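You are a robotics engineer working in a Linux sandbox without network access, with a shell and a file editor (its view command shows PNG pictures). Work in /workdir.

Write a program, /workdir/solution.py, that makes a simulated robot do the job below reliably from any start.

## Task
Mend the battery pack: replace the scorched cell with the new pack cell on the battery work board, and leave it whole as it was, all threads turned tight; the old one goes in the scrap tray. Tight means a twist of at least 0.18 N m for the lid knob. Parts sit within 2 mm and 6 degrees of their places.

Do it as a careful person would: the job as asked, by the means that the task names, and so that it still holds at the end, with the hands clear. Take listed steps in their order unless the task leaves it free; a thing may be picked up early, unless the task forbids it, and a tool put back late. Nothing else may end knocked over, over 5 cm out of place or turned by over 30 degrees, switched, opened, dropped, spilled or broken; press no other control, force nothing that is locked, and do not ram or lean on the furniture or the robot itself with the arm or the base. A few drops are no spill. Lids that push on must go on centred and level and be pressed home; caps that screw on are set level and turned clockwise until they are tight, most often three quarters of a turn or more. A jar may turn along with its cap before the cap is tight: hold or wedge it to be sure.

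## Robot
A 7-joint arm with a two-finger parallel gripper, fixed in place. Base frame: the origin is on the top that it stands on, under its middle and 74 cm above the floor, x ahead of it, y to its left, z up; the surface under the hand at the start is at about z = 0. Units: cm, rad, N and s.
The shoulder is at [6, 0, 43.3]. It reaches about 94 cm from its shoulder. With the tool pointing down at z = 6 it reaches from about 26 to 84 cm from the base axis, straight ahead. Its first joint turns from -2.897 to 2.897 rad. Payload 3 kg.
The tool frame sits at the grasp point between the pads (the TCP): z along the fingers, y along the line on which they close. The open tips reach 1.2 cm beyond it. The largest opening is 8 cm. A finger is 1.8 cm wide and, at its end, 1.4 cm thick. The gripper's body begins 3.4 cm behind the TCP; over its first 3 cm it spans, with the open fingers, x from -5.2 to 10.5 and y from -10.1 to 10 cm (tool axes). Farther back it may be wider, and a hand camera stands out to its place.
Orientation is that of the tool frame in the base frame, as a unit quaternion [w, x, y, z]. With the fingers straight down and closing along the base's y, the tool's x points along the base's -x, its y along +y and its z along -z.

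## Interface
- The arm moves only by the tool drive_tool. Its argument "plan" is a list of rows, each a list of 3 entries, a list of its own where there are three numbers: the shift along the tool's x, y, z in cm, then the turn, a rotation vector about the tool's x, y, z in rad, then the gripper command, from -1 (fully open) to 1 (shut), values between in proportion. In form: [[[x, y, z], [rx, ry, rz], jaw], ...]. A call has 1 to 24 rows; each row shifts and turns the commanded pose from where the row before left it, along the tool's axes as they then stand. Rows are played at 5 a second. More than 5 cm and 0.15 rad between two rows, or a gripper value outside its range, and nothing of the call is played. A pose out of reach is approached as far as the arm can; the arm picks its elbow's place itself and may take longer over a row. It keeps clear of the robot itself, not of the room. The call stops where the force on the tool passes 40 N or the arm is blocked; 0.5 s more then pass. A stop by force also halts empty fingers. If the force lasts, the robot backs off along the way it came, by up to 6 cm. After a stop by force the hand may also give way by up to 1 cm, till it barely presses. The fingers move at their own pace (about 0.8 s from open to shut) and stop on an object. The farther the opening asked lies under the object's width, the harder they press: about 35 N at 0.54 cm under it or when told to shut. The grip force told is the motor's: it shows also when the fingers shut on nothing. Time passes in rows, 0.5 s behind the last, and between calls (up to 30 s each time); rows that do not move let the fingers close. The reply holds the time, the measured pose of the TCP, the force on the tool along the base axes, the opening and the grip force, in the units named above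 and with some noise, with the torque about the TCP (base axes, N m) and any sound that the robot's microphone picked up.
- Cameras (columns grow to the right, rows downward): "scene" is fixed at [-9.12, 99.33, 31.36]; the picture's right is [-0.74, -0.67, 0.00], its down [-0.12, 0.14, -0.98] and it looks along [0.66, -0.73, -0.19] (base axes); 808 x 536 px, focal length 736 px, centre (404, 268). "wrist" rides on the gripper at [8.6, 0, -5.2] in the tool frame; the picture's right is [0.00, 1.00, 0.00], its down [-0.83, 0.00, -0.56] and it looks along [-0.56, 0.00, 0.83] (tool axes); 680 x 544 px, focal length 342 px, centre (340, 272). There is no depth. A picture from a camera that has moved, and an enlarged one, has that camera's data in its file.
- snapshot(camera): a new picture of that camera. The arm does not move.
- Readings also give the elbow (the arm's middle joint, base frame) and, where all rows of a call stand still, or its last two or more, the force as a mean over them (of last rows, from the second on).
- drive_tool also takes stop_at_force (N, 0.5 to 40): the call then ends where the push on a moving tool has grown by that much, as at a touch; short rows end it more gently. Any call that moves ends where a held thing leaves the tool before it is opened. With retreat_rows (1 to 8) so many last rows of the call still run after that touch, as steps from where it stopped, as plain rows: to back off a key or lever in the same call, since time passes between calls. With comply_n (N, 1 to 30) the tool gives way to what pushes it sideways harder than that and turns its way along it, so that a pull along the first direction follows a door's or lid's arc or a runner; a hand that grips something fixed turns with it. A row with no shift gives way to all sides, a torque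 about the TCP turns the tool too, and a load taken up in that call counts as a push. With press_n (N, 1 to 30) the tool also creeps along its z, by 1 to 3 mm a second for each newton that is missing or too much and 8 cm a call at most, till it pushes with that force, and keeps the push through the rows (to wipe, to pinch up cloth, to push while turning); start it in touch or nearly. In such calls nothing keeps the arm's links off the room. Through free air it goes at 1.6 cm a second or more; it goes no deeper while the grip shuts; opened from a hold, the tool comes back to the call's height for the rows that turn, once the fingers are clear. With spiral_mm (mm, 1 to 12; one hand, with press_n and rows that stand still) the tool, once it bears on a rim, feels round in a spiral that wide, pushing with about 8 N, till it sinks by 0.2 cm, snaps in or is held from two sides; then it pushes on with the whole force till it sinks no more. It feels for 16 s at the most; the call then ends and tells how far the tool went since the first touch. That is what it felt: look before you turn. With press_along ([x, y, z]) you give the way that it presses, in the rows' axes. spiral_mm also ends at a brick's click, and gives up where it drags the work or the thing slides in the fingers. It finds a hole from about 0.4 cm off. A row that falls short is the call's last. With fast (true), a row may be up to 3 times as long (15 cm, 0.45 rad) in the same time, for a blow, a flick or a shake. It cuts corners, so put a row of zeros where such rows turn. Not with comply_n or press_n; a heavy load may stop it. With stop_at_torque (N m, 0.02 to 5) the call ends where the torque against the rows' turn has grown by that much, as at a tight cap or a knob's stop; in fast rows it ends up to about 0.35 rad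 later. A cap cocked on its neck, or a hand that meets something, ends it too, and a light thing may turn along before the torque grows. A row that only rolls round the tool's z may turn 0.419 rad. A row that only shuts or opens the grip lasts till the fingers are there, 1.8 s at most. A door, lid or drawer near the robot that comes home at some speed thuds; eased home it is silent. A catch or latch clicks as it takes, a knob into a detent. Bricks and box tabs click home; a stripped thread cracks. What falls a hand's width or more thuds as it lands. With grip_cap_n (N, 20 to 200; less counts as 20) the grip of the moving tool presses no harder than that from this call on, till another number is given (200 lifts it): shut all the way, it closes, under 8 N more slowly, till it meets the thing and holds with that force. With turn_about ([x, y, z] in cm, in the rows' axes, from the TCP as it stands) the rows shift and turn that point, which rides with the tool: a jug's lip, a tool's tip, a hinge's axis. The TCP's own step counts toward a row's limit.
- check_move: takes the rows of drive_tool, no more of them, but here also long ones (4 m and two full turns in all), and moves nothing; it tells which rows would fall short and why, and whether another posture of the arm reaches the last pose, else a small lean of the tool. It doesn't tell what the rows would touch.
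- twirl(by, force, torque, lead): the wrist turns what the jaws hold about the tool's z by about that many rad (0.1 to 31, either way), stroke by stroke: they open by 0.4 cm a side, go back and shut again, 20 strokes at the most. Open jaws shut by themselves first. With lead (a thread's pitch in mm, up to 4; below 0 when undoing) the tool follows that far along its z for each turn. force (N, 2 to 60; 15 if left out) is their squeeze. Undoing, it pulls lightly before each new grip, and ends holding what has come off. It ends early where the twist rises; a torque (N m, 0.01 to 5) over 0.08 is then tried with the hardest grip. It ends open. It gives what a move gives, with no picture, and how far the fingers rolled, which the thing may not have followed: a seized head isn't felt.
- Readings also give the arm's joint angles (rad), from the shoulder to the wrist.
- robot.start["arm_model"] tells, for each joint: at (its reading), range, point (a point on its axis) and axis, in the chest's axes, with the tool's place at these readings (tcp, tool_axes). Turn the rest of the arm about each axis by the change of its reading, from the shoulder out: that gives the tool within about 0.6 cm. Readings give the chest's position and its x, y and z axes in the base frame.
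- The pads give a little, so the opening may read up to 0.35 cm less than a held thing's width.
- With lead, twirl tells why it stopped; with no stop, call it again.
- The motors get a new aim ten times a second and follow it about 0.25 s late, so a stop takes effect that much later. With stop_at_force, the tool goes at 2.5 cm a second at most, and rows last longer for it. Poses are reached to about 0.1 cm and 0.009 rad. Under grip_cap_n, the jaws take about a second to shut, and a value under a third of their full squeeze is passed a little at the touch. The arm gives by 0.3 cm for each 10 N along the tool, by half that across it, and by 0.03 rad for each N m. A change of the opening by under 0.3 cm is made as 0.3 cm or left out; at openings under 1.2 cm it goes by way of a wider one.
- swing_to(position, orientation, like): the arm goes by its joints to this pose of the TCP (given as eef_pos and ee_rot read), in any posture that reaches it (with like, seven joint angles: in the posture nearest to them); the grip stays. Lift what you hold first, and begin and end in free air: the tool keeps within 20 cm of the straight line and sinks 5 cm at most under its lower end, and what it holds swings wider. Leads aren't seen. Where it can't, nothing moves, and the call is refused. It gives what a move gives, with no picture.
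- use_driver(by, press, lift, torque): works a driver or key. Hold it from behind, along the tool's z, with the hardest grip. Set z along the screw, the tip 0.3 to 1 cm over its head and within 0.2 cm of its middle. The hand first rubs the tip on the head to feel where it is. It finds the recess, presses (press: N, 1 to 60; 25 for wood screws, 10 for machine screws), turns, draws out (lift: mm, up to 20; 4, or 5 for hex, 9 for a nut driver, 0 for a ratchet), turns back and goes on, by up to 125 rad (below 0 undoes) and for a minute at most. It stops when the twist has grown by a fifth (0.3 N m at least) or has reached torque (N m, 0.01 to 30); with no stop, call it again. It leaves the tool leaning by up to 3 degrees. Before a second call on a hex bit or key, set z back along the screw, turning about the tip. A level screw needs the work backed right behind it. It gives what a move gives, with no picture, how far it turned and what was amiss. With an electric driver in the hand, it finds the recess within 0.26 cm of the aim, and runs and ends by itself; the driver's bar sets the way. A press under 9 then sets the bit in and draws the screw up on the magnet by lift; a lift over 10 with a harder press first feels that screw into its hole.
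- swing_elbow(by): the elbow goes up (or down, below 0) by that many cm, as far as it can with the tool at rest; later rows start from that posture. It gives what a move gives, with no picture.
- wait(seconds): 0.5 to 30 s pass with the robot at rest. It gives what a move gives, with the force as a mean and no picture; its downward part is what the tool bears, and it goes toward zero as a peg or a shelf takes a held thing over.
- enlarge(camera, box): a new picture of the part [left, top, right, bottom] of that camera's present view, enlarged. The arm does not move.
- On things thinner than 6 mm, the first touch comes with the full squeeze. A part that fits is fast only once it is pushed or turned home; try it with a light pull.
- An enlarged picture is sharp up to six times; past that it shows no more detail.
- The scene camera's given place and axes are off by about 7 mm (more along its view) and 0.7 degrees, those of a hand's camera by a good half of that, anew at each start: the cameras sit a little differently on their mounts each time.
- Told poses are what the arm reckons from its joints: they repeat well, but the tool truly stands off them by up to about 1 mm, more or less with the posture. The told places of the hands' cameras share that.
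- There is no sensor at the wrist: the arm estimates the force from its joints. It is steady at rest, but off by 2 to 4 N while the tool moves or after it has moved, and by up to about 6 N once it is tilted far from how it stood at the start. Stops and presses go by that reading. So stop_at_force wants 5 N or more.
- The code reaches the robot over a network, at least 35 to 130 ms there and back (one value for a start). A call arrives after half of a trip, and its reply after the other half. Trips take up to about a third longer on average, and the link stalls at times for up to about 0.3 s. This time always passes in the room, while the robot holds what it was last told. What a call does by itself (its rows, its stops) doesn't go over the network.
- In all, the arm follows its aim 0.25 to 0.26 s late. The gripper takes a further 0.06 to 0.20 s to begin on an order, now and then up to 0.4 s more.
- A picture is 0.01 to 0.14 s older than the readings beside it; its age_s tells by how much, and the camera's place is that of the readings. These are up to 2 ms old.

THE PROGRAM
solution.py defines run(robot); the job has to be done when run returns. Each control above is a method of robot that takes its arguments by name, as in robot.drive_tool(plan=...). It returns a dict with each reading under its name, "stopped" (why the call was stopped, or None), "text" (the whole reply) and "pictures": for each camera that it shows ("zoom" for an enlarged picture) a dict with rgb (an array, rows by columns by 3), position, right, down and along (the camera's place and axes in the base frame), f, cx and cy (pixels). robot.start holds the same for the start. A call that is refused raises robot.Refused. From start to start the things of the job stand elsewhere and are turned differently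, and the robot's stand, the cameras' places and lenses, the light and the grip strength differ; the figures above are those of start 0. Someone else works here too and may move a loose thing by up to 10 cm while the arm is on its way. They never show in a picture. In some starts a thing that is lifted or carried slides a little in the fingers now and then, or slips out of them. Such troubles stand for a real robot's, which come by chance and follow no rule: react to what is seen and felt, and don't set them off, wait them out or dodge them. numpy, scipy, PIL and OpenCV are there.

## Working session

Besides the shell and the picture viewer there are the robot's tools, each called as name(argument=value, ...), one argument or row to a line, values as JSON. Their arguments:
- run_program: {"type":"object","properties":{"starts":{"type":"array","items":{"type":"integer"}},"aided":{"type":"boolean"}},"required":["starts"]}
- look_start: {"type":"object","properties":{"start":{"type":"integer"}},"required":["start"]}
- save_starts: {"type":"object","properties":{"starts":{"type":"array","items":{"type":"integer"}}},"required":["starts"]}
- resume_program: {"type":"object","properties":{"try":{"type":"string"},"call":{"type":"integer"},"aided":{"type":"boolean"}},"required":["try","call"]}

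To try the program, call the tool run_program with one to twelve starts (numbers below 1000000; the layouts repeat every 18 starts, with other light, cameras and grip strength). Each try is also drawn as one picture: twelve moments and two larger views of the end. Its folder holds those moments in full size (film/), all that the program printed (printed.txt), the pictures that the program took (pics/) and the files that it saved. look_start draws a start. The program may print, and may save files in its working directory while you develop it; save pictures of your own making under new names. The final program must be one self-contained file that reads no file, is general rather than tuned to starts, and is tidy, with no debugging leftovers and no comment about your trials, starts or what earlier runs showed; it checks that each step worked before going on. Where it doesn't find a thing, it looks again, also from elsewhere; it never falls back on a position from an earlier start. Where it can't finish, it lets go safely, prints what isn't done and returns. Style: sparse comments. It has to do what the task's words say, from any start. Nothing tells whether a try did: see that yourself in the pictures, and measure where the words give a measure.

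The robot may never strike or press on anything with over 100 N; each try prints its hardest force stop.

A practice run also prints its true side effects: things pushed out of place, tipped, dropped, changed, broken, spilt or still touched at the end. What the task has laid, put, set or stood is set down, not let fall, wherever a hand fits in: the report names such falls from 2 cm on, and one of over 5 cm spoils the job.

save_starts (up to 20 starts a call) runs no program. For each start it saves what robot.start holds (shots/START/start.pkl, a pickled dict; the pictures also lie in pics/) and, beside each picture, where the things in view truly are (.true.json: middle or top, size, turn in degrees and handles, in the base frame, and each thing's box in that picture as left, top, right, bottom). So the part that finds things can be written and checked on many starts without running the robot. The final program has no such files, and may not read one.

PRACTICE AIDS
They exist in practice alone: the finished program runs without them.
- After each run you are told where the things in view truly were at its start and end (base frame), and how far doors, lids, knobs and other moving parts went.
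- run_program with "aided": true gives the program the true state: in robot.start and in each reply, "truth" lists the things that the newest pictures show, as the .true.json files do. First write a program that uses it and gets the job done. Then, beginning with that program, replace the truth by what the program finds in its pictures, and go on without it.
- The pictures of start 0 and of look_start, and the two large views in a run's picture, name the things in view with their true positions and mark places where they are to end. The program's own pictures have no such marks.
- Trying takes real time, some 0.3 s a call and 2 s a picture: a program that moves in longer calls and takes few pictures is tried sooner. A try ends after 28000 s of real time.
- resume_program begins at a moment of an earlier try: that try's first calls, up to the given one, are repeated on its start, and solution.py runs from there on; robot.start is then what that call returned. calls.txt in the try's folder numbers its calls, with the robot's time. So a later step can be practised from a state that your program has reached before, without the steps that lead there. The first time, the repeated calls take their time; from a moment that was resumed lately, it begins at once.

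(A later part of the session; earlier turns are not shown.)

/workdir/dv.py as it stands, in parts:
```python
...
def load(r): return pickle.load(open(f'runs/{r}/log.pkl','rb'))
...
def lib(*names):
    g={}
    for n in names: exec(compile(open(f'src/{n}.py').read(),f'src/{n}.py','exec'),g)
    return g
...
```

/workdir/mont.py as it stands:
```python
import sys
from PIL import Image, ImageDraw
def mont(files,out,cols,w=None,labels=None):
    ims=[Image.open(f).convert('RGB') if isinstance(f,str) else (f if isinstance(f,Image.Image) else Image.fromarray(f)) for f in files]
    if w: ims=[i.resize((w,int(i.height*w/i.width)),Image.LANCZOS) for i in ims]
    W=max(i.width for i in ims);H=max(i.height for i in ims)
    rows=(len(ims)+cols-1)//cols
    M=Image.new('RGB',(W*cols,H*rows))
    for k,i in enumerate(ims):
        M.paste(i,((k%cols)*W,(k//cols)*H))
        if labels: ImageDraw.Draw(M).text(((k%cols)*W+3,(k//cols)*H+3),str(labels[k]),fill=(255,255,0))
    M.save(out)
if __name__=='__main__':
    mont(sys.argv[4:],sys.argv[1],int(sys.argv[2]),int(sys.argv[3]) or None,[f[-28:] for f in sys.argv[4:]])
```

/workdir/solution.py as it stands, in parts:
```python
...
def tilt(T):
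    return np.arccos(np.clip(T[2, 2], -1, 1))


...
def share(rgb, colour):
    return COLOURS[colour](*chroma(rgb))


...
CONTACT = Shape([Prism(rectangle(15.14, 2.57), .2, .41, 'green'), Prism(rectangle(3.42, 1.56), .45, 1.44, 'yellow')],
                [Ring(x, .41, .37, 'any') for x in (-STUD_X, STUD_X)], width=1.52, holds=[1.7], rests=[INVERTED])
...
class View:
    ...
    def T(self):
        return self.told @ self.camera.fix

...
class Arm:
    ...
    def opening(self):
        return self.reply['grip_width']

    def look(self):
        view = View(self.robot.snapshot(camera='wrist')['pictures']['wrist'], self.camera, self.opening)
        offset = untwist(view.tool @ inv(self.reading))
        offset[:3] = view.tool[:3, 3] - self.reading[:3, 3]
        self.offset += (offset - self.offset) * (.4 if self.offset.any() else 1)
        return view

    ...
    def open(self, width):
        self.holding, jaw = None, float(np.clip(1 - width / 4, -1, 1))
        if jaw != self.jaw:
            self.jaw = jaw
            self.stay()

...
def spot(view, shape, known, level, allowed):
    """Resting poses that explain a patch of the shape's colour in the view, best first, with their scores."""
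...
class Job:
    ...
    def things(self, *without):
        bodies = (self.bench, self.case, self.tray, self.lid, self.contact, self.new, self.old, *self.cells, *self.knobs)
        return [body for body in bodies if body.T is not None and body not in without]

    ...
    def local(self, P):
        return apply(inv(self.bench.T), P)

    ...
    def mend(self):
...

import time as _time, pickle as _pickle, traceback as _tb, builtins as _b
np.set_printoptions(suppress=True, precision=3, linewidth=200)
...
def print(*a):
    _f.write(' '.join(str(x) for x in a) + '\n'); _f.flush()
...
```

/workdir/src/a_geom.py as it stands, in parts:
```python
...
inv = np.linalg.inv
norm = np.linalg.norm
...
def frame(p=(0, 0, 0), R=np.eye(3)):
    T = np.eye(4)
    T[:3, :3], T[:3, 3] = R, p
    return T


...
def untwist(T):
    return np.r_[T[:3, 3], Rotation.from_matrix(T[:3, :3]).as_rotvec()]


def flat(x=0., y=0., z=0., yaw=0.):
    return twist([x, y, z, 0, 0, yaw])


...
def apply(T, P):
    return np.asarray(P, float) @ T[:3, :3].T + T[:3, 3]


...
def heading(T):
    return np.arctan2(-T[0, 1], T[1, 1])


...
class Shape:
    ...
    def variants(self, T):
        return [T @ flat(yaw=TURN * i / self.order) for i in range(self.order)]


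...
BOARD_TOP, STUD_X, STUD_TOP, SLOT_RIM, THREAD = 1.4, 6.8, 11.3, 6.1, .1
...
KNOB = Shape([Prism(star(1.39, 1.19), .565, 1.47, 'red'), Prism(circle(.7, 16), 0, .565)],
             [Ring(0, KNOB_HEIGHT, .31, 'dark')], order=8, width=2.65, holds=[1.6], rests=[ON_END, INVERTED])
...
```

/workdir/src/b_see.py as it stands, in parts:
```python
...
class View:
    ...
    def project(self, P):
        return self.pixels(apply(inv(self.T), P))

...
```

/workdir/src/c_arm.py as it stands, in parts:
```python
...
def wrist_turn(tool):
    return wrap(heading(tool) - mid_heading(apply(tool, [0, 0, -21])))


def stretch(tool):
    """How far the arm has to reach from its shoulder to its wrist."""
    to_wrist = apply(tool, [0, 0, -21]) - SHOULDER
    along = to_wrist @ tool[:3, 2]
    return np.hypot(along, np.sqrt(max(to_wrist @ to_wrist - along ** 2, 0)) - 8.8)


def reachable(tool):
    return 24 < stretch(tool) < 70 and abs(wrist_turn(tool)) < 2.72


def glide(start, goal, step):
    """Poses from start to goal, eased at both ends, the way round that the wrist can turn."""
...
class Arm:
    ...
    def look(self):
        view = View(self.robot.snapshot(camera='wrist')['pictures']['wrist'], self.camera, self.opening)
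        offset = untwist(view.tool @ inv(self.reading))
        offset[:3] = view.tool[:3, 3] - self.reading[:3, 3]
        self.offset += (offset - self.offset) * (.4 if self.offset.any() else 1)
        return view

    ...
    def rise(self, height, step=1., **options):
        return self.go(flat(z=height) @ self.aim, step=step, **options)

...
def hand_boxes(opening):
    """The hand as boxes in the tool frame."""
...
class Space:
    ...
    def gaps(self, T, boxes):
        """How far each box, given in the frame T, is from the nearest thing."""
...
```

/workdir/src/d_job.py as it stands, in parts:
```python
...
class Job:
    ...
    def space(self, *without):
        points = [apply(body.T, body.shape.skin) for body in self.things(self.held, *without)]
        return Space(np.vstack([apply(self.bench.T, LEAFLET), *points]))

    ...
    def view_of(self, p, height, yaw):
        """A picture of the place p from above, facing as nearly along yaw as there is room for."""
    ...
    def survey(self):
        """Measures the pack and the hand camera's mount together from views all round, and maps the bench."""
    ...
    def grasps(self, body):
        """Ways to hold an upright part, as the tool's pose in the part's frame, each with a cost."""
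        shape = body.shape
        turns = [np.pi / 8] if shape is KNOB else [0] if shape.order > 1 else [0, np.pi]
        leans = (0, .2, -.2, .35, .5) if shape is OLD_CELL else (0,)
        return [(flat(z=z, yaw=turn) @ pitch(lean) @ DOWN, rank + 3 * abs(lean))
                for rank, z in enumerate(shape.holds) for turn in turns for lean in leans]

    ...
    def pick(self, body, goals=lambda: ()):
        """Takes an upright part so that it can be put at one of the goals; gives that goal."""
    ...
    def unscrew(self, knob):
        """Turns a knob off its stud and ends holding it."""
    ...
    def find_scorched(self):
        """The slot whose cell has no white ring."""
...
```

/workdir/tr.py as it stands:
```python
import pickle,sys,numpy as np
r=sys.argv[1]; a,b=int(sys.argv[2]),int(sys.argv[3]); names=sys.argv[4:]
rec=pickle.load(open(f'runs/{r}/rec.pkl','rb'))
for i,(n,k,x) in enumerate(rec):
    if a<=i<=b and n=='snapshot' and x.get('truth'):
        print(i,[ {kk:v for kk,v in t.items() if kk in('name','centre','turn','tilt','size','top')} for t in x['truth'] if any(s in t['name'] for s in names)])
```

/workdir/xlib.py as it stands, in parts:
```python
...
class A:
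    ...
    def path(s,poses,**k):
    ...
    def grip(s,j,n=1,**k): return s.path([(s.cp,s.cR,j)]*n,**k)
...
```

```bash
cd /workdir; cat > rp.py <<'E'
"""replay a recorded try with the code it ran (or the present one) and stop at a call; gives job + module dict"""
import pickle,glob,re,numpy as np,os,sys
from PIL import Image
from dv import lib,overlay,crop
from mont import mont
class Stop(BaseException): pass
def records(run):
    rec=pickle.load(open(f'/workdir/runs/{run}/rec.pkl','rb'))
    files={c:sorted(glob.glob(f'/workdir/runs/{run}/pics/*_{c}.png'),key=lambda f:int(os.path.basename(f).split('_')[0])) for c in('wrist','scene','zoom')}
    for n,k,x in rec:
        for c,p in (x.get('pictures') or {}).items():
            p['file']=files[c].pop(0)
    return rec
def pic(x,c='wrist'):
    p=dict(x['pictures'][c]); p['rgb']=np.array(Image.open(p['file']).convert('RGB')); return p
class Fake:
    class Refused(Exception): pass
    def __init__(s,rec,stop): s.rec,s.n,s.stop=rec,0,stop; s.start=s.full(rec[0][2])
    def full(s,x):
        x=dict(x)
        if x.get('pictures'): x['pictures']={c:pic(x,c) for c in x['pictures']}
        return x
    def __getattr__(s,name):
        def call(**k):
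            s.n+=1
            if s.n>s.stop or s.n>=len(s.rec): raise Stop
            n,kk,x=s.rec[s.n]
            if n!=name: print('diverged at',s.n,name,n); raise Stop
            return s.full(x)
        return call
def replay(run,stop=10**9,own=True):
    rec=records(run)
    if own:
        src=open(f'/workdir/runs/{run}/solution.py').read().split('import time as _time')[0]; g={}; exec(compile(src,'sol','exec'),g)
    else: g=lib('a_geom','b_see','c_arm','d_job')
    r=Fake(rec,stop); job=g['Job'](r)
    try: job.mend()
    except Stop: pass
    except g['Trouble'] as t: print('Trouble',t)
    return job,g,rec
def view_at(job,g,rec,i):
    op=[x['grip_width'] for n,k,x in rec[:i+1] if 'grip_width' in x][-1]
    return g['View'](pic(rec[i][2]),job.arm.camera,op)
E
cat > t7.py <<'E'
from rp import *
job,g,rec=replay('009_start7',127)
globals().update({k:v for k,v in g.items() if not k.startswith('__')})
ims=[]
for i in (128,130,132,138):
    v=view_at(job,g,rec,i)
    job.contact.T=None
    f=spot(v,CONTACT,job.things(job.contact),job.level,job.in_work_area)
    print(i,[(round(s,2),job.local(T[:3,3]).round(1),round(tilt(T),2)) for s,T in f])
    m=np.max([cv2.GaussianBlur(share(v.rgb,c),(0,0),1) for c in CONTACT.colours],0)
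    ims+=[np.clip(v.rgb,0,255).astype(np.uint8),(m*255).astype(np.uint8)]
    print([t for t in rec[i][2]['truth'] if 'contact' in t['name']])
mont(ims,'v/a.png',4,420)
E
python3 t7.py
```

```text
128 []
[{'name': 'contact board', 'centre': [51.4, 7.4, 0.8], 'size': [15.2, 2.6, 1.5], 'yaw': 46.0, 'tilt': 0, 'foot_top_z': [0.0, 1.5]}]
130 []
[{'name': 'contact board', 'centre': [51.4, 7.4, 0.8], 'size': [15.2, 2.6, 1.5], 'yaw': 46.0, 'tilt': 0, 'foot_top_z': [0.0, 1.5]}]
132 []
[{'name': 'contact board', 'centre': [51.4, 7.4, 0.8], 'size': [15.2, 2.6, 1.5], 'yaw': 46.0, 'tilt': 0, 'foot_top_z': [0.0, 1.5]}]
138 [(np.float64(0.55), array([-13. ,  -7.5,  -0.2]), np.float64(0.0)), (np.float64(0.52), array([-12.8,  -7.3,   1.4]), np.float64(3.14))]
[{'name': 'contact board', 'centre': [51.4, 7.4, 0.8], 'size': [15.2, 2.6, 1.5], 'yaw': 46.0, 'tilt': 0, 'foot_top_z': [0.0, 1.5]}]
```

View /workdir/v/a.png

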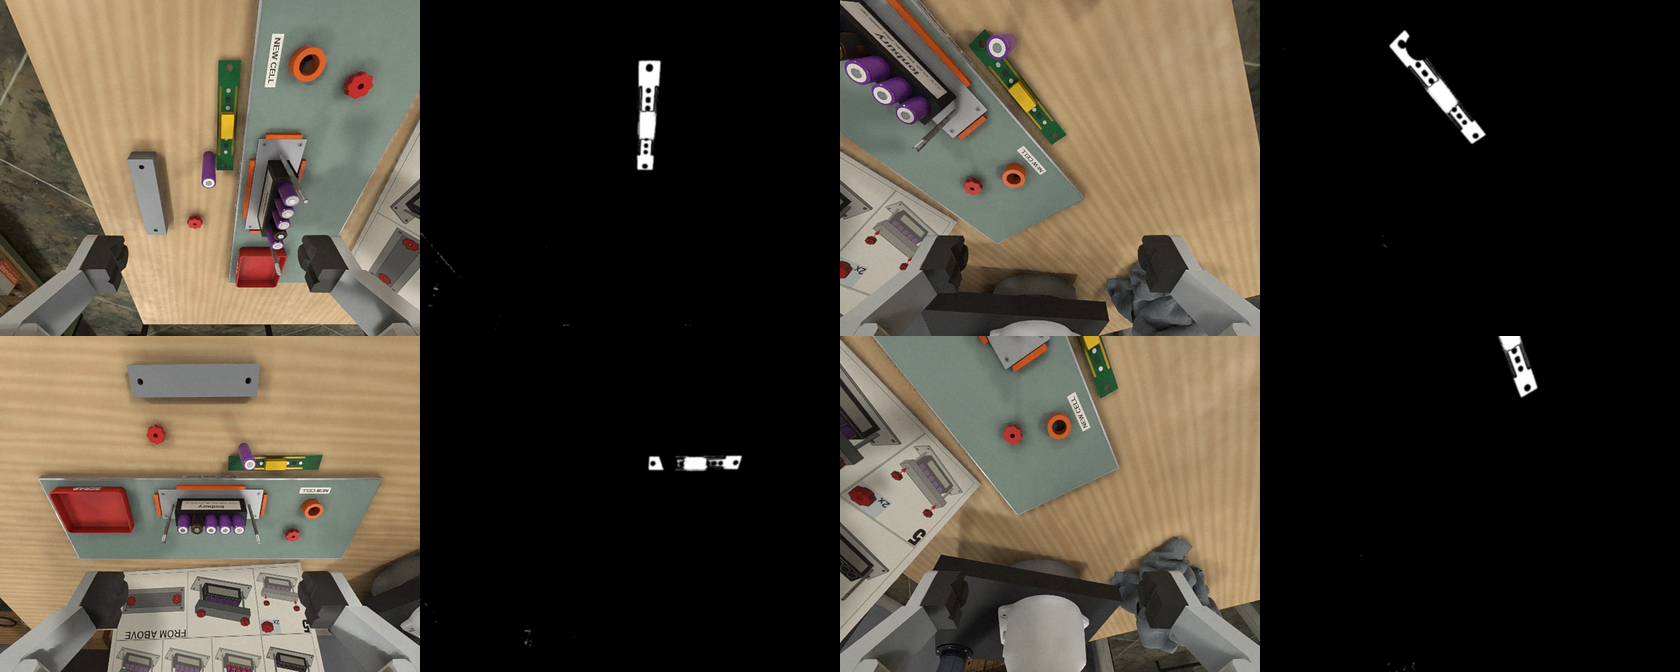

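```bash
cd /workdir; awk '/>> tighten/,/END/' runs/009_start8/log.txt | grep -E "drive ([2-9]|1[0-9]|2[0-9]) |tighten" | sed -E 's/e \[[^]]*\] //' | cut -c1-215 | head -48
```

```text
>> tighten lid knob
#342 540.0 drive 24  [ 6.79 -0.08 16.36] w0.50 [-3.  1. 16.] F [1.6, -1.2, -0.7] 0.01 g 3.82 0.1 q7 -1.038 
#343 544.2 drive 18  [ 6.69  0.01 15.47] w2.72 [-2. -1. 17.] F [1.4, -0.9, -2.8] -0.09 g 3.82 0.1 q7 -3.105 
#345 547.0 drive 10 {'stop_at_force': 10} [ 6.78 -0.02 12.45] w2.72 [-2. -1. 17.] F [-0.8, -0.4, -2.0] -0.11 g 3.82 0.0 q7 -3.105 
#360 559.4 drive 2 {'grip_cap_n': 35} [ 6.88 -0.14 12.33] w2.72 [-0. -0. 17.] F [-0.9, -1.5, -1.7] -0.06 g 2.65 35.7 q7 -3.11 
#361 565.6 drive 24 {'stop_at_torque': 0.3} [ 6.78 -0.1  12.3 ] w-0.11 [-2.  4. 14.] F [-1.3, -1.8, -2.6] 0.09 g 2.65 36.3 q7 -0.461 
#362 567.2 drive 16 {'stop_at_torque': 0.3} [ 6.79 -0.09 12.3 ] w-0.53 [   3.    1. 1465.] F [-1.7, -2.7, -3.1] 0.03 g 2.65 35.8 q7 -0.075 stopped in row 5: the torque grew by the amount asked; the commanded pose is
#364 569.6 drive 4  [ 6.8  -0.06 12.29] w-0.93 [-6. -1.  5.] F [0.0, -0.6, 0.9] 0.14 g 2.65 35.9 q7 0.283 
#365 570.8 drive 3  [ 6.8  -0.06 12.29] w-0.93 [-4. -1.  1.] F [0.2, -0.5, 1.5] 0.01 g 2.65 35.2 q7 0.284 
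#367 573.0 drive 3  [ 6.8  -0.07 12.2 ] w-0.94 [-4. -1. -7.] F [-1.2, 0.4, -0.7] -0.13 g 3.86 0.1 q7 0.293 
tighten 0.14 0.4 0.89
#376 580.2 drive 2 {'grip_cap_n': 35} [ 6.88 -0.14 12.37] w-0.94 [-4. -1. -5.] F [0.1, -1.4, -1.0] -0.07 g 2.65 36.0 q7 0.291 
#377 581.3 drive 9 {'stop_at_torque': 0.3} [ 6.86 -0.18 12.36] w-1.10 [ -1.  -0. 902.] F [-0.3, 0.0, -0.9] 0.02 g 2.65 36.1 q7 0.428 stopped in row 3: the torque grew by the amount asked; the commanded pose is now t
#379 582.9 drive 4  [ 6.84 -0.17 12.36] w-1.49 [-2.  1.  5.] F [-2.0, -2.2, -0.7] 0.33 g 2.69 35.9 q7 0.785 
#380 584.1 drive 3  [ 6.84 -0.17 12.36] w-1.50 [-2. -1. -3.] F [-1.7, -1.5, -0.6] 0.11 g 2.69 36.5 q7 0.791 
#382 586.3 drive 3  [ 6.84 -0.17 12.36] w-1.50 [-2. -1. -3.] F [-1.6, -1.3, -0.6] -0.02 g 3.9 0.1 q7 0.791 
tighten 0.13 0.32 0.94
#391 593.5 drive 2 {'grip_cap_n': 35} [ 6.84 -0.14 12.31] w-1.50 [-2. -1. -3.] F [-0.7, 1.4, -1.1] -0.09 g 2.69 36.8 q7 0.791 
#392 594.4 drive 5 {'stop_at_torque': 0.3} [ 6.84 -0.14 12.31] w-1.54 [ -1.   0. 464.] F [-0.1, -0.4, -0.6] -0.17 g 2.69 36.2 q7 0.82 stopped in row 2: the torque grew by the amount asked; the commanded pose is now 
#394 596.0 drive 4  [ 6.85 -0.15 12.32] w-1.93 [1. 3. 2.] F [-1.2, -0.4, -1.2] 0.05 g 2.65 36.4 q7 1.175 
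#395 597.1 drive 3  [ 6.85 -0.15 12.32] w-1.93 [3. 2. 2.] F [-0.3, -0.5, -2.0] -0.03 g 2.65 35.9 q7 1.176 
#397 599.4 drive 3  [ 6.85 -0.15 12.31] w-1.93 [3. 2. 2.] F [-0.6, -0.3, -2.2] -0.04 g 3.86 0.0 q7 1.176 
tighten 0.01 0.08 0.92
#399 601.4 drive 6  [ 6.77 -0.13 16.29] w-1.93 [3. 2. 2.] F [-2.0, -0.3, -0.2] -0.12 g 3.86 0.1 q7 1.175 
<< tighten lid knob  [  6.83  -0.06  10.73 -81.33   0.  ] cpu 0.8
>> tighten lid knob
#401 607.6 drive 24  [-2.75 -0.09 16.33] w1.30 [0. 4. 6.] F [-0.5, 0.5, -1.0] -0.15 g 3.86 0.1 q7 -1.703 
#402 610.6 drive 12  [-6.81 -0.06 15.47] w2.70 [-2. -3. -2.] F [-0.2, -0.7, -0.4] -0.03 g 3.86 0.0 q7 -2.939 
#404 613.4 drive 10 {'stop_at_force': 10} [-6.83  0.13 12.44] w2.70 [-4. -1.  4.] F [0.4, -1.9, -0.9] -0.12 g 3.86 0.1 q7 -2.922 
#419 625.8 drive 2 {'grip_cap_n': 35} [-6.77  0.04 12.41] w2.70 [-3.  1.  4.] F [-0.8, -2.1, -0.2] -0.18 g 2.65 35.9 q7 -2.927 
#420 635.2 drive 24 {'stop_at_torque': 0.3} [-6.74  0.04 12.4 ] w-0.11 [-2. -1.  9.] F [-1.2, -1.7, 0.1] -0.06 g 2.65 36.4 q7 -0.405 
#421 639.8 drive 16 {'stop_at_torque': 0.3} [-6.74  0.01 12.42] w-1.99 [-0. -0.  9.] F [-1.0, -1.1, -0.7] -0.09 g 2.65 36.2 q7 1.169 
#423 644.5 drive 12  [-6.71  0.01 12.39] w2.71 [-2. -3. 12.] F [-0.1, -0.6, -1.9] -0.11 g 3.86 0.1 q7 -2.927 
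#431 651.5 drive 2 {'grip_cap_n': 35} [-6.8   0.04 12.38] w2.70 [ 0. -2.  2.] F [0.3, -1.7, -1.4] -0.19 g 2.65 36.9 q7 -2.92 
#432 652.9 drive 24 {'stop_at_torque': 0.3} [-6.81  0.02 12.36] w2.46 [   2.   -5. 2574.] F [0.1, -1.1, 0.0] 0.01 g 2.65 35.8 q7 -2.695 stopped in row 3: the torque grew by the amount asked; the commanded pose is no
#434 654.5 drive 4  [-6.8   0.03 12.36] w2.06 [-0. -3.  5.] F [-0.4, -0.6, -0.4] 0.11 g 2.65 36.5 q7 -2.33 
#435 655.6 drive 3  [-6.8   0.03 12.36] w2.06 [-0. -3.  3.] F [-0.7, -0.4, -0.4] 0.07 g 2.65 36.2 q7 -2.33 
#437 657.9 drive 3  [-6.8   0.03 12.35] w2.06 [-0. -3.  3.] F [-0.8, -0.5, -0.4] 0.01 g 3.86 0.1 q7 -2.33 
tighten 0.06 0.41 1.0
#440 660.3 drive 2 {'grip_cap_n': 35} [-6.74 -0.05 12.44] w2.06 [ 0. -1.  5.] F [-0.2, 1.1, -0.6] -0.02 g 2.65 36.5 q7 -2.334 
#441 668.1 drive 24 {'stop_at_torque': 0.3} [-6.77 -0.01 12.41] w-0.76 [-6. -3. 46.] F [-1.2, -0.3, -0.8] -0.12 g 2.65 35.9 q7 0.143 stopped in row 24: the torque grew by the amount asked; the commanded pose is now 
#443 669.7 drive 4  [-6.77 -0.01 12.4 ] w-1.16 [-1. -2.  7.] F [1.1, -1.3, -0.4] 0.13 g 2.65 36.3 q7 0.473 
#444 670.9 drive 3  [-6.77 -0.01 12.4 ] w-1.16 [-1. -2.  7.] F [0.7, -0.4, -0.2] 0.16 g 2.65 35.8 q7 0.473 
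#446 673.0 drive 3  [-6.77 -0.01 12.4 ] w-1.16 [-1. -2.  7.] F [1.4, -0.5, -0.6] 0.06 g 3.86 0.1 q7 0.473 
tighten 0.1 0.02 0.86
#448 675.0 drive 6  [-6.76 -0.01 16.44] w-1.16 [-1. -2.  5.] F [1.2, 0.7, -0.7] -0.17 g 3.86 0.1 q7 0.463 
<< tighten lid knob  [  -6.83    0.17   10.85 -120.46    0.  ] cpu 0.7
>> tighten lid knob
```

```bash
cd /workdir; cat > t7.py <<'E'
from rp import *
job,g,rec=replay('009_start15')
globals().update({k:v for k,v in g.items() if not k.startswith('__')})
k=job.knobs[0]
for b in job.things(): print(b.name,job.local(b.T[:3,3]).round(1),round(tilt(b.T),2))
sp=job.space(k); gr=job.grasps(k)[0][0]
for T in KNOB.variants(k.T):
    t=T@gr; print(round(np.degrees(heading(inv(job.bench.T)@t))),reachable(t),round(stretch(t),1),round(wrist_turn(t),2),sp.gaps(t,hand_boxes(4.05)).round(2))
E
python3 t7.py; grep -E '<< (set_down|park)' runs/009_start15/log.txt
```

```text
Trouble the hand finds no room round the lid knob
 [ 0. -0.  0.] 0.0
 [-0. -0.  0.] 0.0
scrap tray [16.5  1.4  1.4] 0.0
lid [-0.   0.   8.6] 0.0
contact board [-0.1 -0.1  8.7] 0.0
new cell [ 2.1 -0.1  2.4] 0.0
scorched cell [16.5  1.4  1.8] 0.0
 [-4.3 -0.   2.2] 0.0
 [-2.2 -0.   2.2] 0.0
 [-0.  -0.   2.2] 0.0
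 [ 4.3 -0.1  2.2] 0.0
lid knob [-12.    7.9   1.4] 0.0
lid knob [  6.1 -11.1   0. ] 0.0
-22 True 32.9 -0.34 [0.   0.   2.56 3.   3.   1.27 0.4  0.4  2.6  2.6 ]
23 True 32.9 0.45 [0.   0.   3.   3.   3.   1.13 0.4  0.4  2.6  2.08]
68 True 32.9 1.23 [0.48 0.   3.   3.   3.   1.27 0.4  0.4  2.6  2.6 ]
113 True 32.9 2.02 [3.   2.73 3.   0.   0.   1.13 0.4  0.4  2.6  2.6 ]
158 False 32.9 2.8 [0.   0.   3.   0.65 0.16 1.27 0.4  0.4  2.6  2.6 ]
-157 True 32.9 -2.69 [0.   0.   3.   3.   3.   1.13 0.4  0.4  2.08 2.6 ]
-112 True 32.9 -1.91 [0.48 0.   3.   0.1  0.   1.27 0.4  0.4  2.6  2.6 ]
-67 True 32.9 -1.12 [3.   2.73 1.99 0.1  0.   1.13 0.4  0.4  2.6  2.6 ]
<< set_down lid knob  [-12.05   7.87   1.4  -44.47   0.  ] cpu 0.1
<< park lid knob  [-12.05   7.87   1.4  -44.47   0.  ] cpu 2.5
<< set_down lid knob  [  6.09 -11.06   0.   -44.48   0.  ] cpu 0.1
<< park lid knob  [  6.09 -11.06   0.   -44.48   0.  ] cpu 2.2
<< set_down lid  [ -7.94 -14.12   0.     0.29   0.  ] cpu 0.1
<< park lid  [ -7.94 -14.12   0.     0.29   0.  ] cpu 0.4
<< set_down contact board  [ 12.1  -16.99   0.     0.25   0.  ] cpu 0.1
<< park contact board  [ 12.1  -16.99   0.     0.25   0.  ] cpu 0.3
<< set_down scorched cell  [16.51  1.41  1.8  39.48  0.  ] cpu 0.1
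<< set_down new cell  [-23.97  -2.2    1.4  -29.82   0.  ] cpu 0.1
<< set_down new cell  [ 2.02  7.93  1.4  90.42  0.  ] cpu 0.1
<< park new cell  [ 2.02  7.93  1.4  90.42  0.  ] cpu 0.3
```

```bash
cd /workdir; cat > t8.py <<'E'
from dv import *
import glob,os
for r in sorted(glob.glob('runs/00[3-8]*/log.pkl')):
    L=pickle.load(open(r,'rb'))
    print(r,type(L),len(L), (list(L[0].keys()) if isinstance(L[0],dict) else [type(x) for x in L[0]]))
    break
for r in sorted(glob.glob('runs/00[3-8]*/pics/*.true.json'))[:3]: print(r)
E
python3 t8.py; awk '/>> mount new/,/<< mount new/' runs/009_start15/log.txt | grep -E '<<|stopped|fit' | grep -v 'measure\|choose\|approach' | sed -E 's/e \[[^]]*\] //' | cut -c1-200
```

```text
runs/003_start1/log.pkl <class 'list'> 2 ['tag', 'pic', 'p', 'R', 'truth', 'w']
   fit seize [0.96]
   fit fit_grip [0.98]
<< seize new cell Trucpu 0.0 grip [-2.8   0.06 -3.89  0.67 44.96] seen [-2.81  0.07 -3.88  1.09 45.13] 0.98
   fit fit_grip [0.94]
<< check_grip new cell  [-24.1   -2.13   3.34 -29.8    0.07] cpu 0.0 grip [-2.8   0.06 -3.89  0.67 44.96] seen [-2.81  0.07 -3.88  1.09 45.13] 0.98
<< set_down new cell  [-23.97  -2.2    1.4  -29.82   0.  ] cpu 0.1
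<< stand_up new cell  [-23.97  -2.2    1.4  -29.82   0.  ] cpu 0.7
   fit seize [0.73]
   fit fit_grip [0.66]
<< seize new cell Trucpu 0.1 grip [-0.07  0.02 -6.05  0.39  0.6 ] seen [ 0.04  0.03 -6.24  0.46  2.2 ] 0.66
<< pick new cell  [-23.91  -2.2    1.4  -14.82   0.33] cpu 0.8
   fit fit_grip [0.89]
<< check_grip new cell  [ 1.9  -2.36 10.19 -0.3   2.56] cpu 0.0 grip [-0.23  0.01 -5.79  0.4  -1.8 ] seen [-0.11  0.02 -5.98  0.47 -0.19] 0.66
#200 334.7 drive 17 {'stop_at_force': 9} [ 2.59  0.07 12.07] w-0.07 [ 1. -3.  4.] F [0.4, 0.5, 1.8] -0.07 g 1.74 37.6 q7 -1.384 stopped in row 3: the force on the tool changed by as much as was asked;
<< lower_on new cell Falscpu 0.0
   fit fit_grip [0.89]
<< check_grip new cell  [ 2.11 -2.42  9.85 -0.32  0.29] cpu 0.0 grip [-0.23  0.01 -5.79  0.4  -1.8 ] seen [-0.11  0.02 -5.98  0.47 -0.19] 0.66
#207 344.1 drive 17 {'stop_at_force': 9} [ 2.54  0.03 12.05] w-0.07 [-1. -3.  4.] F [1.5, -1.0, 1.4] -0.08 g 1.74 36.8 q7 -1.381 stopped in row 4: the force on the tool changed by as much as was asked
#208 361.2 drive 10 {'press_n': 8, 'spiral_mm': 2} [2.19 0.12 8.22] w-0.06 [-2. -7. 14.] F [1.7, 0.1, 1.2] 0.08 g 1.74 36.5 q7 -1.428 the tool went since the first touch: [-0.33, 0.12, -3.85] | stoppe
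#209 362.5 drive 2 {'stop_at_force': 9} [2.19 0.12 8.22] w-0.06 [-2. -7. 14.] F [1.0, 0.0, 1.4] 0.04 g 1.74 36.7 q7 -1.426 stopped in row 2: the force on the tool changed by as much as was asked; the 
<< lower_on new cell Falscpu 0.0
   fit fit_grip [0.91]
<< check_grip new cell  [ 2.27 -2.41  9.85  0.28  2.19] cpu 0.0 grip [-0.08 -0.02 -5.75  0.12 -3.5 ] seen [ 0.05 -0.01 -5.93  0.19 -1.89] 0.66
#216 373.3 drive 17 {'stop_at_force': 9} [ 2.54  0.09 12.03] w-0.07 [ -3. -11.  11.] F [0.0, 0.4, 2.5] -0.06 g 1.74 37.0 q7 -1.323 stopped in row 4: the force on the tool changed by as much as was ask
#217 381.3 drive 10 {'press_n': 8, 'spiral_mm': 2} [2.2  0.12 8.19] w-0.06 [-3. -9. 13.] F [0.6, 1.5, 2.8] -0.05 g 1.74 36.9 q7 -1.368 the tool went since the first touch: [-0.36, 0.08, -3.81] | stopp
#218 382.6 drive 2 {'stop_at_force': 9} [2.21 0.12 8.19] w-0.06 [-5. -9. 13.] F [0.7, 1.5, 2.5] 0.0 g 1.74 36.7 q7 -1.368 stopped in row 2: the force on the tool changed by as much as was asked; the c
<< lower_on new cell Falscpu 0.0
   fit fit_grip [0.89]
<< check_grip new cell  [ 2.33 -2.32  9.91  0.49  2.17] cpu 0.0 grip [ 0.12 -0.   -5.77  0.17 -5.03] seen [ 0.25  0.   -5.95  0.24 -3.42] 0.66
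#227 394.9 drive 17 {'stop_at_force': 9} [ 2.51  0.1  12.02] w-0.07 [ -0. -12.  14.] F [0.8, 1.1, 1.9] -0.01 g 1.74 36.6 q7 -1.278 stopped in row 4: the force on the tool changed by as much as was ask
#228 403.5 drive 10 {'press_n': 8, 'spiral_mm': 2} [2.2  0.16 8.2 ] w-0.07 [ -6. -14.  12.] F [0.1, 1.5, 0.6] -0.06 g 1.74 36.8 q7 -1.311 the tool went since the first touch: [-0.32, 0.09, -3.81] | st
#229 404.8 drive 2 {'stop_at_force': 9} [2.22 0.15 8.2 ] w-0.07 [ -8. -14.  12.] F [0.0, 1.2, 0.6] -0.06 g 1.74 36.7 q7 -1.311 stopped in row 2: the force on the tool changed by as much as was asked; 
<< lower_on new cell Falscpu 0.0
   fit fit_grip [0.96]
<< check_grip new cell  [ 1.96  7.99  3.32 90.45  1.27] cpu 0.0 grip [ 0.22  0.   -5.73  0.19 -6.69] seen [ 0.36  0.01 -5.91  0.26 -5.08] 0.66
#234 416.4 drive 5 {'stop_at_force': 8} [1.92 8.47 7.4 ] w1.35 [ -5. -16.  12.] F [0.9, 0.2, 2.4] 0.08 g 1.74 36.8 q7 -2.573 stopped in row 5: the force on the tool changed by as much as was asked; th
<< set_down new cell  [ 2.02  7.93  1.4  90.42  0.  ] cpu 0.1
<< park new cell  [ 2.02  7.93  1.4  90.42  0.  ] cpu 0.3
   fit seize [0.86]
   fit fit_grip [0.89]
<< seize new cell Trucpu 0.1 grip [ 0.05  0.06 -5.98  0.74 -0.4 ] seen [ 0.02  0.06 -5.93  0.77 -0.86] 0.89
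<< pick new cell  [ 2.01  8.06  1.4  90.42  0.27] cpu 0.2
   fit fit_grip [0.88]
<< check_grip new cell  [ 2.17 -2.33 10.08  0.27  1.29] cpu 0.0 grip [ 0.05  0.06 -5.98  0.74 -0.4 ] seen [ 0.02  0.06 -5.93  0.77 -0.86] 0.89
<< lower_on new cell Trucpu 0.0
   fit sits [0.78]
<< sits new cell Trucpu 0.1
<< mount new cell  [ 2.06 -0.06  2.39 -0.08  0.  ] cpu 2.2
```

```bash
cd /workdir
cat > x2.py <<'E'

def _zoom(job):
    arm = job.arm; v = arm.look()
    uv = v.project(apply(v.tool @ job.grip, job.held.shape.corners))
    lo, hi = np.maximum(uv.min(0) - 25, 0), np.minimum(uv.max(0) + 25, [680, 544])
    r = job.robot.enlarge(camera='wrist', box=[int(lo[0]), int(lo[1]), int(hi[0]), int(hi[1])])
    print('ZOOM', job.robot.n, job.held.name, lo, hi, list(r.keys()), {k: (x.shape if k == 'rgb' else x) for k, x in r['pictures']['zoom'].items()}, 'grip', job.grip.tolist())

def _drop(job, rng, clearance):
    arm, body = job.arm, job.held
    _zoom(job)
    arm.rise(clearance, step=.6)
    z = max(arm.aim[2, 3], (13.2 if body.shape.order < 9 else 18.5) + .8 * (body.shape is not KNOB))
    arm.rise(z - arm.aim[2, 3], step=2)
    _zoom(job)
    a = rng.uniform(-np.pi, 0.3); d = rng.uniform(4, 13)
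    here = job.local(arm.aim[:3, 3]); here[:2] = np.clip(here[:2], [-9, -3], [9, 3])
    p = apply(job.bench.T, [here[0] + (d + 5) * np.cos(a), max(here[1] + (d + 5) * np.sin(a), -17), z])
    poses = glide(arm.aim, frame(p, arm.aim[:3, :3]), 2.5)
    rows, aim = [], arm.aim
    for i, T in enumerate(poses):
        st = untwist(inv(aim) @ T); aim = T
        rows.append([st[:3].tolist(), st[3:].tolist(), 1. if i < len(poses) - 5 else float(1 - (arm.opening + .9) / 4)])
    arm.reply = job.robot.drive_tool(plan=rows); arm.aim = arm.reading; arm.holding = None; job.held = None; arm.jaw = 0.
    body.T = None
    arm.open(8); arm.rise(22 - arm.aim[2, 3], step=2)
    job.view_of(p, 27, heading(arm.aim))
    ts = [t for t in job.robot.truth if t['name'] == {'lid': 'pack lid', 'new cell': 'pack cell'}.get(body.name, body.name) or body.name == 'new cell' and t['name'].startswith('new')]
    known = [b.middle for b in job.things() if b.shape is body.shape]
    ts = [t for t in ts if all(norm(np.array(t['centre']) - k) > 1 for k in known)]
    print('DROP', job.robot.n, body.name, job.local(p).round(1), [(job.local(t['centre']).round(1), t) for t in ts])
    if not ts: return
    t = min(ts, key=lambda t: norm(np.array(t['centre']) - p)); c = np.array(t['centre'])
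    if c[2] < -5: return
    y0 = heading(arm.aim)
    for turn in (0, 2.1, -2.1):
        job.view_of(c, 18, y0 + turn); print('VIEW', job.robot.n, body.name)
    body.T = flat(*c) @ flat(*-body.shape.middle)
    v = View(job.robot.rec[-1][2]['pictures']['wrist'] | {'rgb': np.zeros((544, 680, 3))}, arm.camera)
    u = v.project(c); h = 55 if body.shape.order > 1 else 130
    try: job.robot.enlarge(camera='wrist', box=[int(max(u[0] - h, 0)), int(max(u[1] - h, 0)), int(min(u[0] + h, 680)), int(min(u[1] + h, 544))])
    except job.robot.Refused as e: print(e)
    job.hazard = job.hazard or (body.shape.order == 1 and c[2] > 5)

def _mend(job):
    rng = np.random.default_rng(int(abs(job.robot.start['eef_pos'][0] * 1000 + job.robot.start['eef_pos'][1] * 77)))
    job.hazard = False
    job.survey()
    for knob in job.knobs:
        job.unscrew(knob); _drop(job, rng, 1)
    for part in (job.lid, job.contact):
        job.pick(part); _drop(job, rng, STUD_TOP + 1 - part.T[2, 3])
        if job.hazard: return
    job.find_scorched()
    job.pick(job.old); _drop(job, rng, 7.3)
    job.pick(job.new); _drop(job, rng, 1.5)
Job.mend = _mend
E
cat src/a_geom.py src/b_see.py src/c_arm.py src/d_job.py x2.py src/z_dev.py > solution.py; python3 -m py_compile solution.py; python3 - <<'E'
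import pickle
rec=pickle.load(open('/workdir/runs/009_start3/rec.pkl','rb'))
print([t['name'] for t in rec[141][2]['truth']], [t['name'] for t in rec[0][2]['truth']])
print(rec[141][2]['text'][:300])
E
```

```text
['pack cell', 'pack cell', 'pack cell', 'pack cell', 'pack cell', 'pack lid', 'lid knob', 'lid knob', 'scorched cell', 'scrap', 'cell case', 'battery work board', 'scrap tray', 'battery pack leaflet'] ['pack cell', 'pack cell', 'pack cell', 'pack cell', 'pack cell', 'pack lid', 'lid knob', 'lid knob', 'scorched cell', 'scrap', 'battery pack leaflet', 'battery work board', 'cell case']
taken
```

run_program(
  starts=[20,23,27,28,29,30,31,32],
  aided=true,
)

```text
start 20: the program ran to its end; ended at 205 s after 119 calls; force stops 0; side effects: none; picture: runs/010_start20/film.png
truly, at the start (base frame, cm): pack cell middle [64.7, 9.9, 5.4], turned 45.0 degrees; pack cell middle [66.2, 11.4, 5.4], turned 45.0 degrees; pack cell middle [67.7, 12.9, 5.4], turned 45.0 degrees; pack cell middle [64.8, -1.8, 3.3], turned -103.0 degrees; pack cell middle [70.8, 15.9, 5.4], turned 45.0 degrees; pack lid middle [67.7, 12.9, 9.6], turned 45.0 degrees; lid knob middle [62.9, 8.1, 11.4], turned 45.0 degrees; lid knob middle [72.5, 17.7, 11.4], turned 45.0 degrees; scorched cell middle [69.3, 14.4, 5.4], turned 45.0 degrees; scrap top [79.9, 22.8, 1.8], turned -44.0 degrees; battery pack leaflet middle [48.3, 31.6, 13.3], turned 46.0 degrees; battery work board middle [64.2, 16.4, 1.6], turned 45.0 degrees; cell case middle [67.7, 12.9, 6.4], turned 45.0 degrees
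truly, at the end (base frame, cm):

start 23: the program ran to its end; ended at 238 s after 150 calls; force stops 0; side effects: none; picture: runs/010_start23/film.png
truly, at the start (base frame, cm): pack cell middle [62.1, -2.5, 3.3], turned 52.0 degrees; pack lid middle [64.2, 9.4, 9.6], turned 45.0 degrees; lid knob middle [59.4, 4.5, 11.4], turned 45.0 degrees; lid knob middle [69.0, 14.2, 11.4], turned 45.0 degrees; scrap top [78.1, 24.4, 1.8], turned 45.0 degrees; cell case middle [64.2, 9.4, 6.4], turned 45.0 degrees; battery work board middle [60.7, 12.9, 1.6], turned 45.0 degrees; battery pack leaflet middle [43.7, 27.1, 13.3], turned 45.0 degrees
truly, at the end (base frame, cm): pack cell middle [61.2, 6.3, 5.5], turned 45.0 degrees; pack cell middle [62.7, 7.9, 5.5], turned 45.0 degrees; pack cell middle [64.3, 9.4, 5.5], turned 46.0 degrees; pack cell middle [62.1, -2.5, 3.3], turned 52.0 degrees; pack cell middle [67.3, 12.4, 5.5], turned 45.0 degrees; contact board middle [64.3, 9.3, 9.5], turned 45.0 degrees; pack lid middle [65.4, 9.2, 10.4], turned 45.0 degrees; lid knob middle [56.8, -1.1, 2.2], turned 69.0 degrees; lid knob middle [73.2, 9.1, 1.4], turned -135.0 degrees; scorched cell middle [65.8, 10.9, 5.5], turned 45.0 degrees; scrap top [78.1, 24.4, 1.8], turned 45.0 degrees; cell case middle [64.2, 9.4, 6.4], turned 45.0 degrees; battery work board middle [60.7, 12.9, 1.6], turned 45.0 degrees; scrap tray middle [78.1, 24.4, 2.5], turned 45.0 degrees; battery pack leaflet middle [43.7, 27.1, 13.3], turned 45.0 degrees

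start 27: the program ran to its end; ended at 362 s after 238 calls; force stops 0; side effects: bp scorched was dropped, not set down; picture: runs/010_start27/film.png
truly, at the start (base frame, cm): pack cell middle [57.6, 16.9, 5.4], turned 45.0 degrees; pack cell middle [59.1, 18.4, 5.4], turned 45.0 degrees; pack cell middle [60.7, 20.0, 5.4], turned 45.0 degrees; pack cell middle [40.7, 2.7, 4.7], turned -180.0 degrees; pack cell middle [63.7, 23.0, 5.4], turned 45.0 degrees; pack lid middle [60.7, 20.0, 9.6], turned 45.0 degrees; lid knob middle [55.9, 15.2, 11.4], turned 45.0 degrees; lid knob middle [65.5, 24.8, 11.4], turned 45.0 degrees; scorched cell middle [62.2, 21.5, 5.4], turned 45.0 degrees; scrap top [74.6, 35.0, 1.8], turned 45.0 degrees; battery pack leaflet middle [40.8, 40.2, 13.3], turned 48.0 degrees; battery work board middle [57.1, 23.5, 1.6], turned 45.0 degrees; cell case middle [60.7, 20.0, 6.4], turned 45.0 degrees
truly, at the end (base frame, cm): pack cell middle [57.6, 17.0, 5.5], turned 45.0 degrees; pack cell middle [59.2, 18.5, 5.5], turned 45.0 degrees; pack cell middle [60.7, 20.0, 5.5], turned 45.0 degrees; pack cell middle [51.8, -6.4, 0.9], turned -140.0 degrees; pack cell middle [63.7, 23.0, 5.5], turned 45.0 degrees; contact board middle [56.9, 32.9, 2.2], turned 48.0 degrees; pack lid middle [70.9, 12.0, 1.8], turned 14.0 degrees; lid knob middle [69.0, 9.0, 0.8], turned -62.0 degrees; lid knob middle [74.9, 22.8, 0.8], turned 150.0 degrees; scorched cell middle [71.1, 18.3, 0.9], turned 59.0 degrees; scrap top [74.6, 35.1, 1.8], turned 45.0 degrees; cell case middle [60.7, 20.0, 6.4], turned 45.0 degrees; battery work board middle [57.1, 23.5, 1.6], turned 45.0 degrees

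start 28: the program ran to its end; ended at 239 s after 150 calls; force stops 0; side effects: bp knob on the floor; picture: runs/010_start28/film.png
truly, at the start (base frame, cm): pack cell middle [61.2, 13.4, 5.4], turned 45.0 degrees; pack cell middle [62.7, 14.9, 5.4], turned 45.0 degrees; pack cell middle [64.2, 16.4, 5.4], turned 45.0 degrees; pack cell middle [57.0, 0.3, 3.3], turned 19.0 degrees; pack cell middle [67.2, 19.5, 5.4], turned 45.0 degrees; pack lid middle [64.2, 16.4, 9.6], turned 45.0 degrees; lid knob middle [59.4, 11.6, 11.4], turned 45.0 degrees; lid knob middle [69.0, 21.2, 11.4], turned 45.0 degrees; scorched cell middle [65.7, 17.9, 5.4], turned 45.0 degrees; scrap top [74.1, 29.9, 1.8], turned 116.0 degrees; grey work t-shirt middle [20.9, -32.6, 4.4], its own corners (two of the hem, then the upper outer ends) [[28.1, -38.6, 0.3], [18.9, -33.2, 0.2], [35.7, -29.2, 1.2], [21.6, -41.7, 0.1]], the middle of its top edge [15.4, -22.5, 0.5], 12% lying open
truly, at the end (base frame, cm): pack cell middle [61.1, 13.4, 5.5], turned 45.0 degrees; pack cell middle [62.6, 14.9, 5.5], turned 45.0 degrees; pack cell middle [64.2, 16.4, 5.5], turned 46.0 degrees; pack cell middle [57.0, 0.3, 3.3], turned 19.0 degrees; pack cell middle [67.2, 19.5, 5.5], turned 45.0 degrees; contact board middle [64.0, 16.5, 9.5], turned 45.0 degrees; pack lid middle [70.4, 23.6, 7.9], turned 66.0 degrees; lid knob middle [73.6, 30.6, 2.6], turned -127.0 degrees; scorched cell middle [65.7, 18.0, 5.5], turned 46.0 degrees; scrap top [74.1, 29.9, 1.8], turned 116.0 degrees; scrap tray middle [74.1, 29.9, 2.5], turned 116.0 degrees; cell case middle [64.1, 16.4, 6.4], turned 45.0 degrees; battery work board middle [60.7, 20.0, 1.6], turned 45.0 degrees; battery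 pack leaflet middle [44.8, 37.1, 13.3], turned 39.0 degrees

start 29: the program ran to its end; ended at 373 s after 240 calls; force stops 0; side effects: bp knob on the floor; bp scorched was dropped, not set down; picture: runs/010_start29/film.png
truly, at the start (base frame, cm): pack cell middle [61.2, 13.4, 5.4], turned 45.0 degrees; pack cell middle [62.7, 14.9, 5.4], turned 45.0 degrees; pack cell middle [64.2, 16.4, 5.4], turned 45.0 degrees; pack cell middle [45.3, -2.1, 4.7], turned -101.0 degrees; pack cell middle [67.2, 19.5, 5.4], turned 45.0 degrees; pack lid middle [64.2, 16.4, 9.6], turned 45.0 degrees; lid knob middle [59.4, 11.6, 11.4], turned 45.0 degrees; lid knob middle [69.0, 21.2, 11.4], turned 45.0 degrees; scorched cell middle [65.7, 17.9, 5.4], turned 45.0 degrees; scrap top [78.1, 31.5, 1.8], turned 45.0 degrees; battery pack leaflet middle [43.4, 34.3, 13.3], turned 40.0 degrees
truly, at the end (base frame, cm): pack cell middle [61.2, 13.3, 5.5], turned 45.0 degrees; pack cell middle [62.7, 14.8, 5.5], turned 45.0 degrees; pack cell middle [64.2, 16.4, 5.5], turned 46.0 degrees; pack cell middle [67.1, 4.7, 1.2], turned -95.0 degrees; pack cell middle [67.2, 19.4, 5.5], turned 45.0 degrees; contact board middle [70.2, 7.7, 0.8], turned 61.0 degrees; pack lid middle [75.1, 7.0, 1.1], turned 67.0 degrees; lid knob middle [74.4, 17.6, 0.9], turned 148.0 degrees; scorched cell middle [66.6, 10.0, 2.1], turned -119.0 degrees; scrap top [78.1, 31.5, 1.8], turned 45.0 degrees; cell case middle [64.2, 16.4, 6.4], turned 45.0 degrees; battery work board middle [60.7, 20.0, 1.6], turned 45.0 degrees; scrap tray middle [78.1, 31.5, 2.5], turned 45.0 degrees; battery pack leaflet middle [43.4, 34.3, 13.3], turned 40.0 degrees

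start 30: the program ran to its end; ended at 244 s after 150 calls; force stops 0; side effects: none; picture: runs/010_start30/film.png
truly, at the start (base frame, cm): pack cell middle [61.2, 6.3, 5.4], turned 45.0 degrees; pack cell middle [62.7, 7.8, 5.4], turned 45.0 degrees; pack cell middle [64.2, 9.4, 5.4], turned 45.0 degrees; pack cell middle [54.9, -0.6, 4.7], turned 101.0 degrees; pack cell middle [67.2, 12.4, 5.4], turned 45.0 degrees; pack lid middle [64.2, 9.4, 9.6], turned 45.0 degrees; lid knob middle [59.4, 4.5, 11.4], turned 45.0 degrees; lid knob middle [69.0, 14.2, 11.4], turned 45.0 degrees; scorched cell middle [65.7, 10.9, 5.4], turned 45.0 degrees; scrap top [78.1, 24.4, 1.8], turned 45.0 degrees; battery pack leaflet middle [45.0, 29.8, 13.3], turned 47.0 degrees; battery work board middle [60.7, 12.9, 1.6], turned 45.0 degrees; cell case middle [64.2, 9.4, 6.4], turned 45.0 degrees; scrap tray middle [78.1, 24.4, 2.5], turned 45.0 degrees
truly, at the end (base frame, cm):

start 31: the program ran to its end; ended at 227 s after 143 calls; force stops 0; side effects: none; picture: runs/010_start31/film.png
truly, at the start (base frame, cm): pack cell middle [57.6, 16.9, 5.4], turned 45.0 degrees; pack cell middle [59.1, 18.4, 5.4], turned 45.0 degrees; pack cell middle [60.7, 19.9, 5.4], turned 45.0 degrees; pack cell middle [40.9, 4.9, 4.7], turned -21.0 degrees; pack cell middle [63.7, 23.0, 5.4], turned 45.0 degrees; pack lid middle [60.7, 19.9, 9.6], turned 45.0 degrees; lid knob middle [55.9, 15.1, 11.4], turned 45.0 degrees; lid knob middle [65.5, 24.7, 11.4], turned 45.0 degrees; scorched cell middle [62.2, 21.5, 5.4], turned 45.0 degrees; scrap top [74.6, 35.0, 1.8], turned 45.0 degrees; cell case middle [60.7, 19.9, 6.4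], turned 45.0 degrees; battery work board middle [57.1, 23.5, 1.6], turned 45.0 degrees
truly, at the end (base frame, cm): pack cell middle [57.7, 16.9, 5.5], turned 45.0 degrees; pack cell middle [59.2, 18.4, 5.5], turned 46.0 degrees; pack cell middle [60.7, 20.0, 5.5], turned 46.0 degrees; pack cell middle [40.9, 5.0, 4.7], turned -21.0 degrees; pack cell middle [63.7, 23.0, 5.5], turned 45.0 degrees; contact board middle [60.7, 20.0, 9.5], turned 45.0 degrees; pack lid middle [64.1, 11.8, 1.1], turned 48.0 degrees; lid knob middle [68.6, 8.1, 0.8], turned -149.0 degrees; lid knob middle [71.6, 18.8, 0.8], turned 163.0 degrees; scorched cell middle [62.2, 21.5, 5.5], turned 46.0 degrees; scrap top [74.6, 35.0, 1.8], turned 45.0 degrees; cell case middle [60.7, 20.0, 6.4], turned 45.0 degrees; battery work board middle [57.1, 23.5, 1.6], turned 45.0 degrees; scrap tray middle [74.6, 35.0, 2.5], turned 45.0 degrees; battery pack leaflet middle [41.2, 39.8, 13.3], turned 45.0 degrees

start 32: the program ran to its end; ended at 351 s after 241 calls; force stops 0; side effects: bp scorched was dropped, not set down; picture: runs/010_start32/film.png
truly, at the start (base frame, cm): pack cell middle [54.1, 6.3, 5.4], turned 45.0 degrees; pack cell middle [55.6, 7.8, 5.4], turned 45.0 degrees; pack cell middle [57.1, 9.4, 5.4], turned 45.0 degrees; pack cell middle [46.3, -6.3, 4.7], turned -125.0 degrees; pack cell middle [60.2, 12.4, 5.4], turned 45.0 degrees; pack lid middle [57.1, 9.4, 9.6], turned 45.0 degrees; lid knob middle [52.3, 4.5, 11.4], turned 45.0 degrees; lid knob middle [61.9, 14.2, 11.4], turned 45.0 degrees; scorched cell middle [58.6, 10.9, 5.4], turned 45.0 degrees; scrap top [71.1, 24.4, 1.8], turned 45.0 degrees; cell case middle [57.1, 9.4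, 6.4], turned 45.0 degrees
truly, at the end (base frame, cm): pack cell middle [54.1, 6.3, 5.5], turned 45.0 degrees; pack cell middle [55.6, 7.8, 5.5], turned 45.0 degrees; pack cell middle [57.1, 9.3, 5.5], turned 45.0 degrees; pack cell middle [46.5, -7.2, 4.7], turned -125.0 degrees; pack cell middle [60.2, 12.3, 5.5], turned 46.0 degrees; contact board middle [55.4, -3.7, 0.8], turned 61.0 degrees; pack lid middle [71.1, 7.5, 1.8], turned 45.0 degrees; lid knob middle [60.4, -2.8, 0.8], turned 168.0 degrees; scrap top [71.1, 24.4, 1.8], turned 45.0 degrees; cell case middle [57.1, 9.3, 6.4], turned 45.0 degrees; battery work board middle [53.6, 12.9, 1.6], turned 45.0 degrees; battery pack leaflet middle [35.2, 27.8, 13.3], turned 38.0 degrees; scrap tray middle [71.1, 24.4, 2.5], turned 45.0 degrees
```

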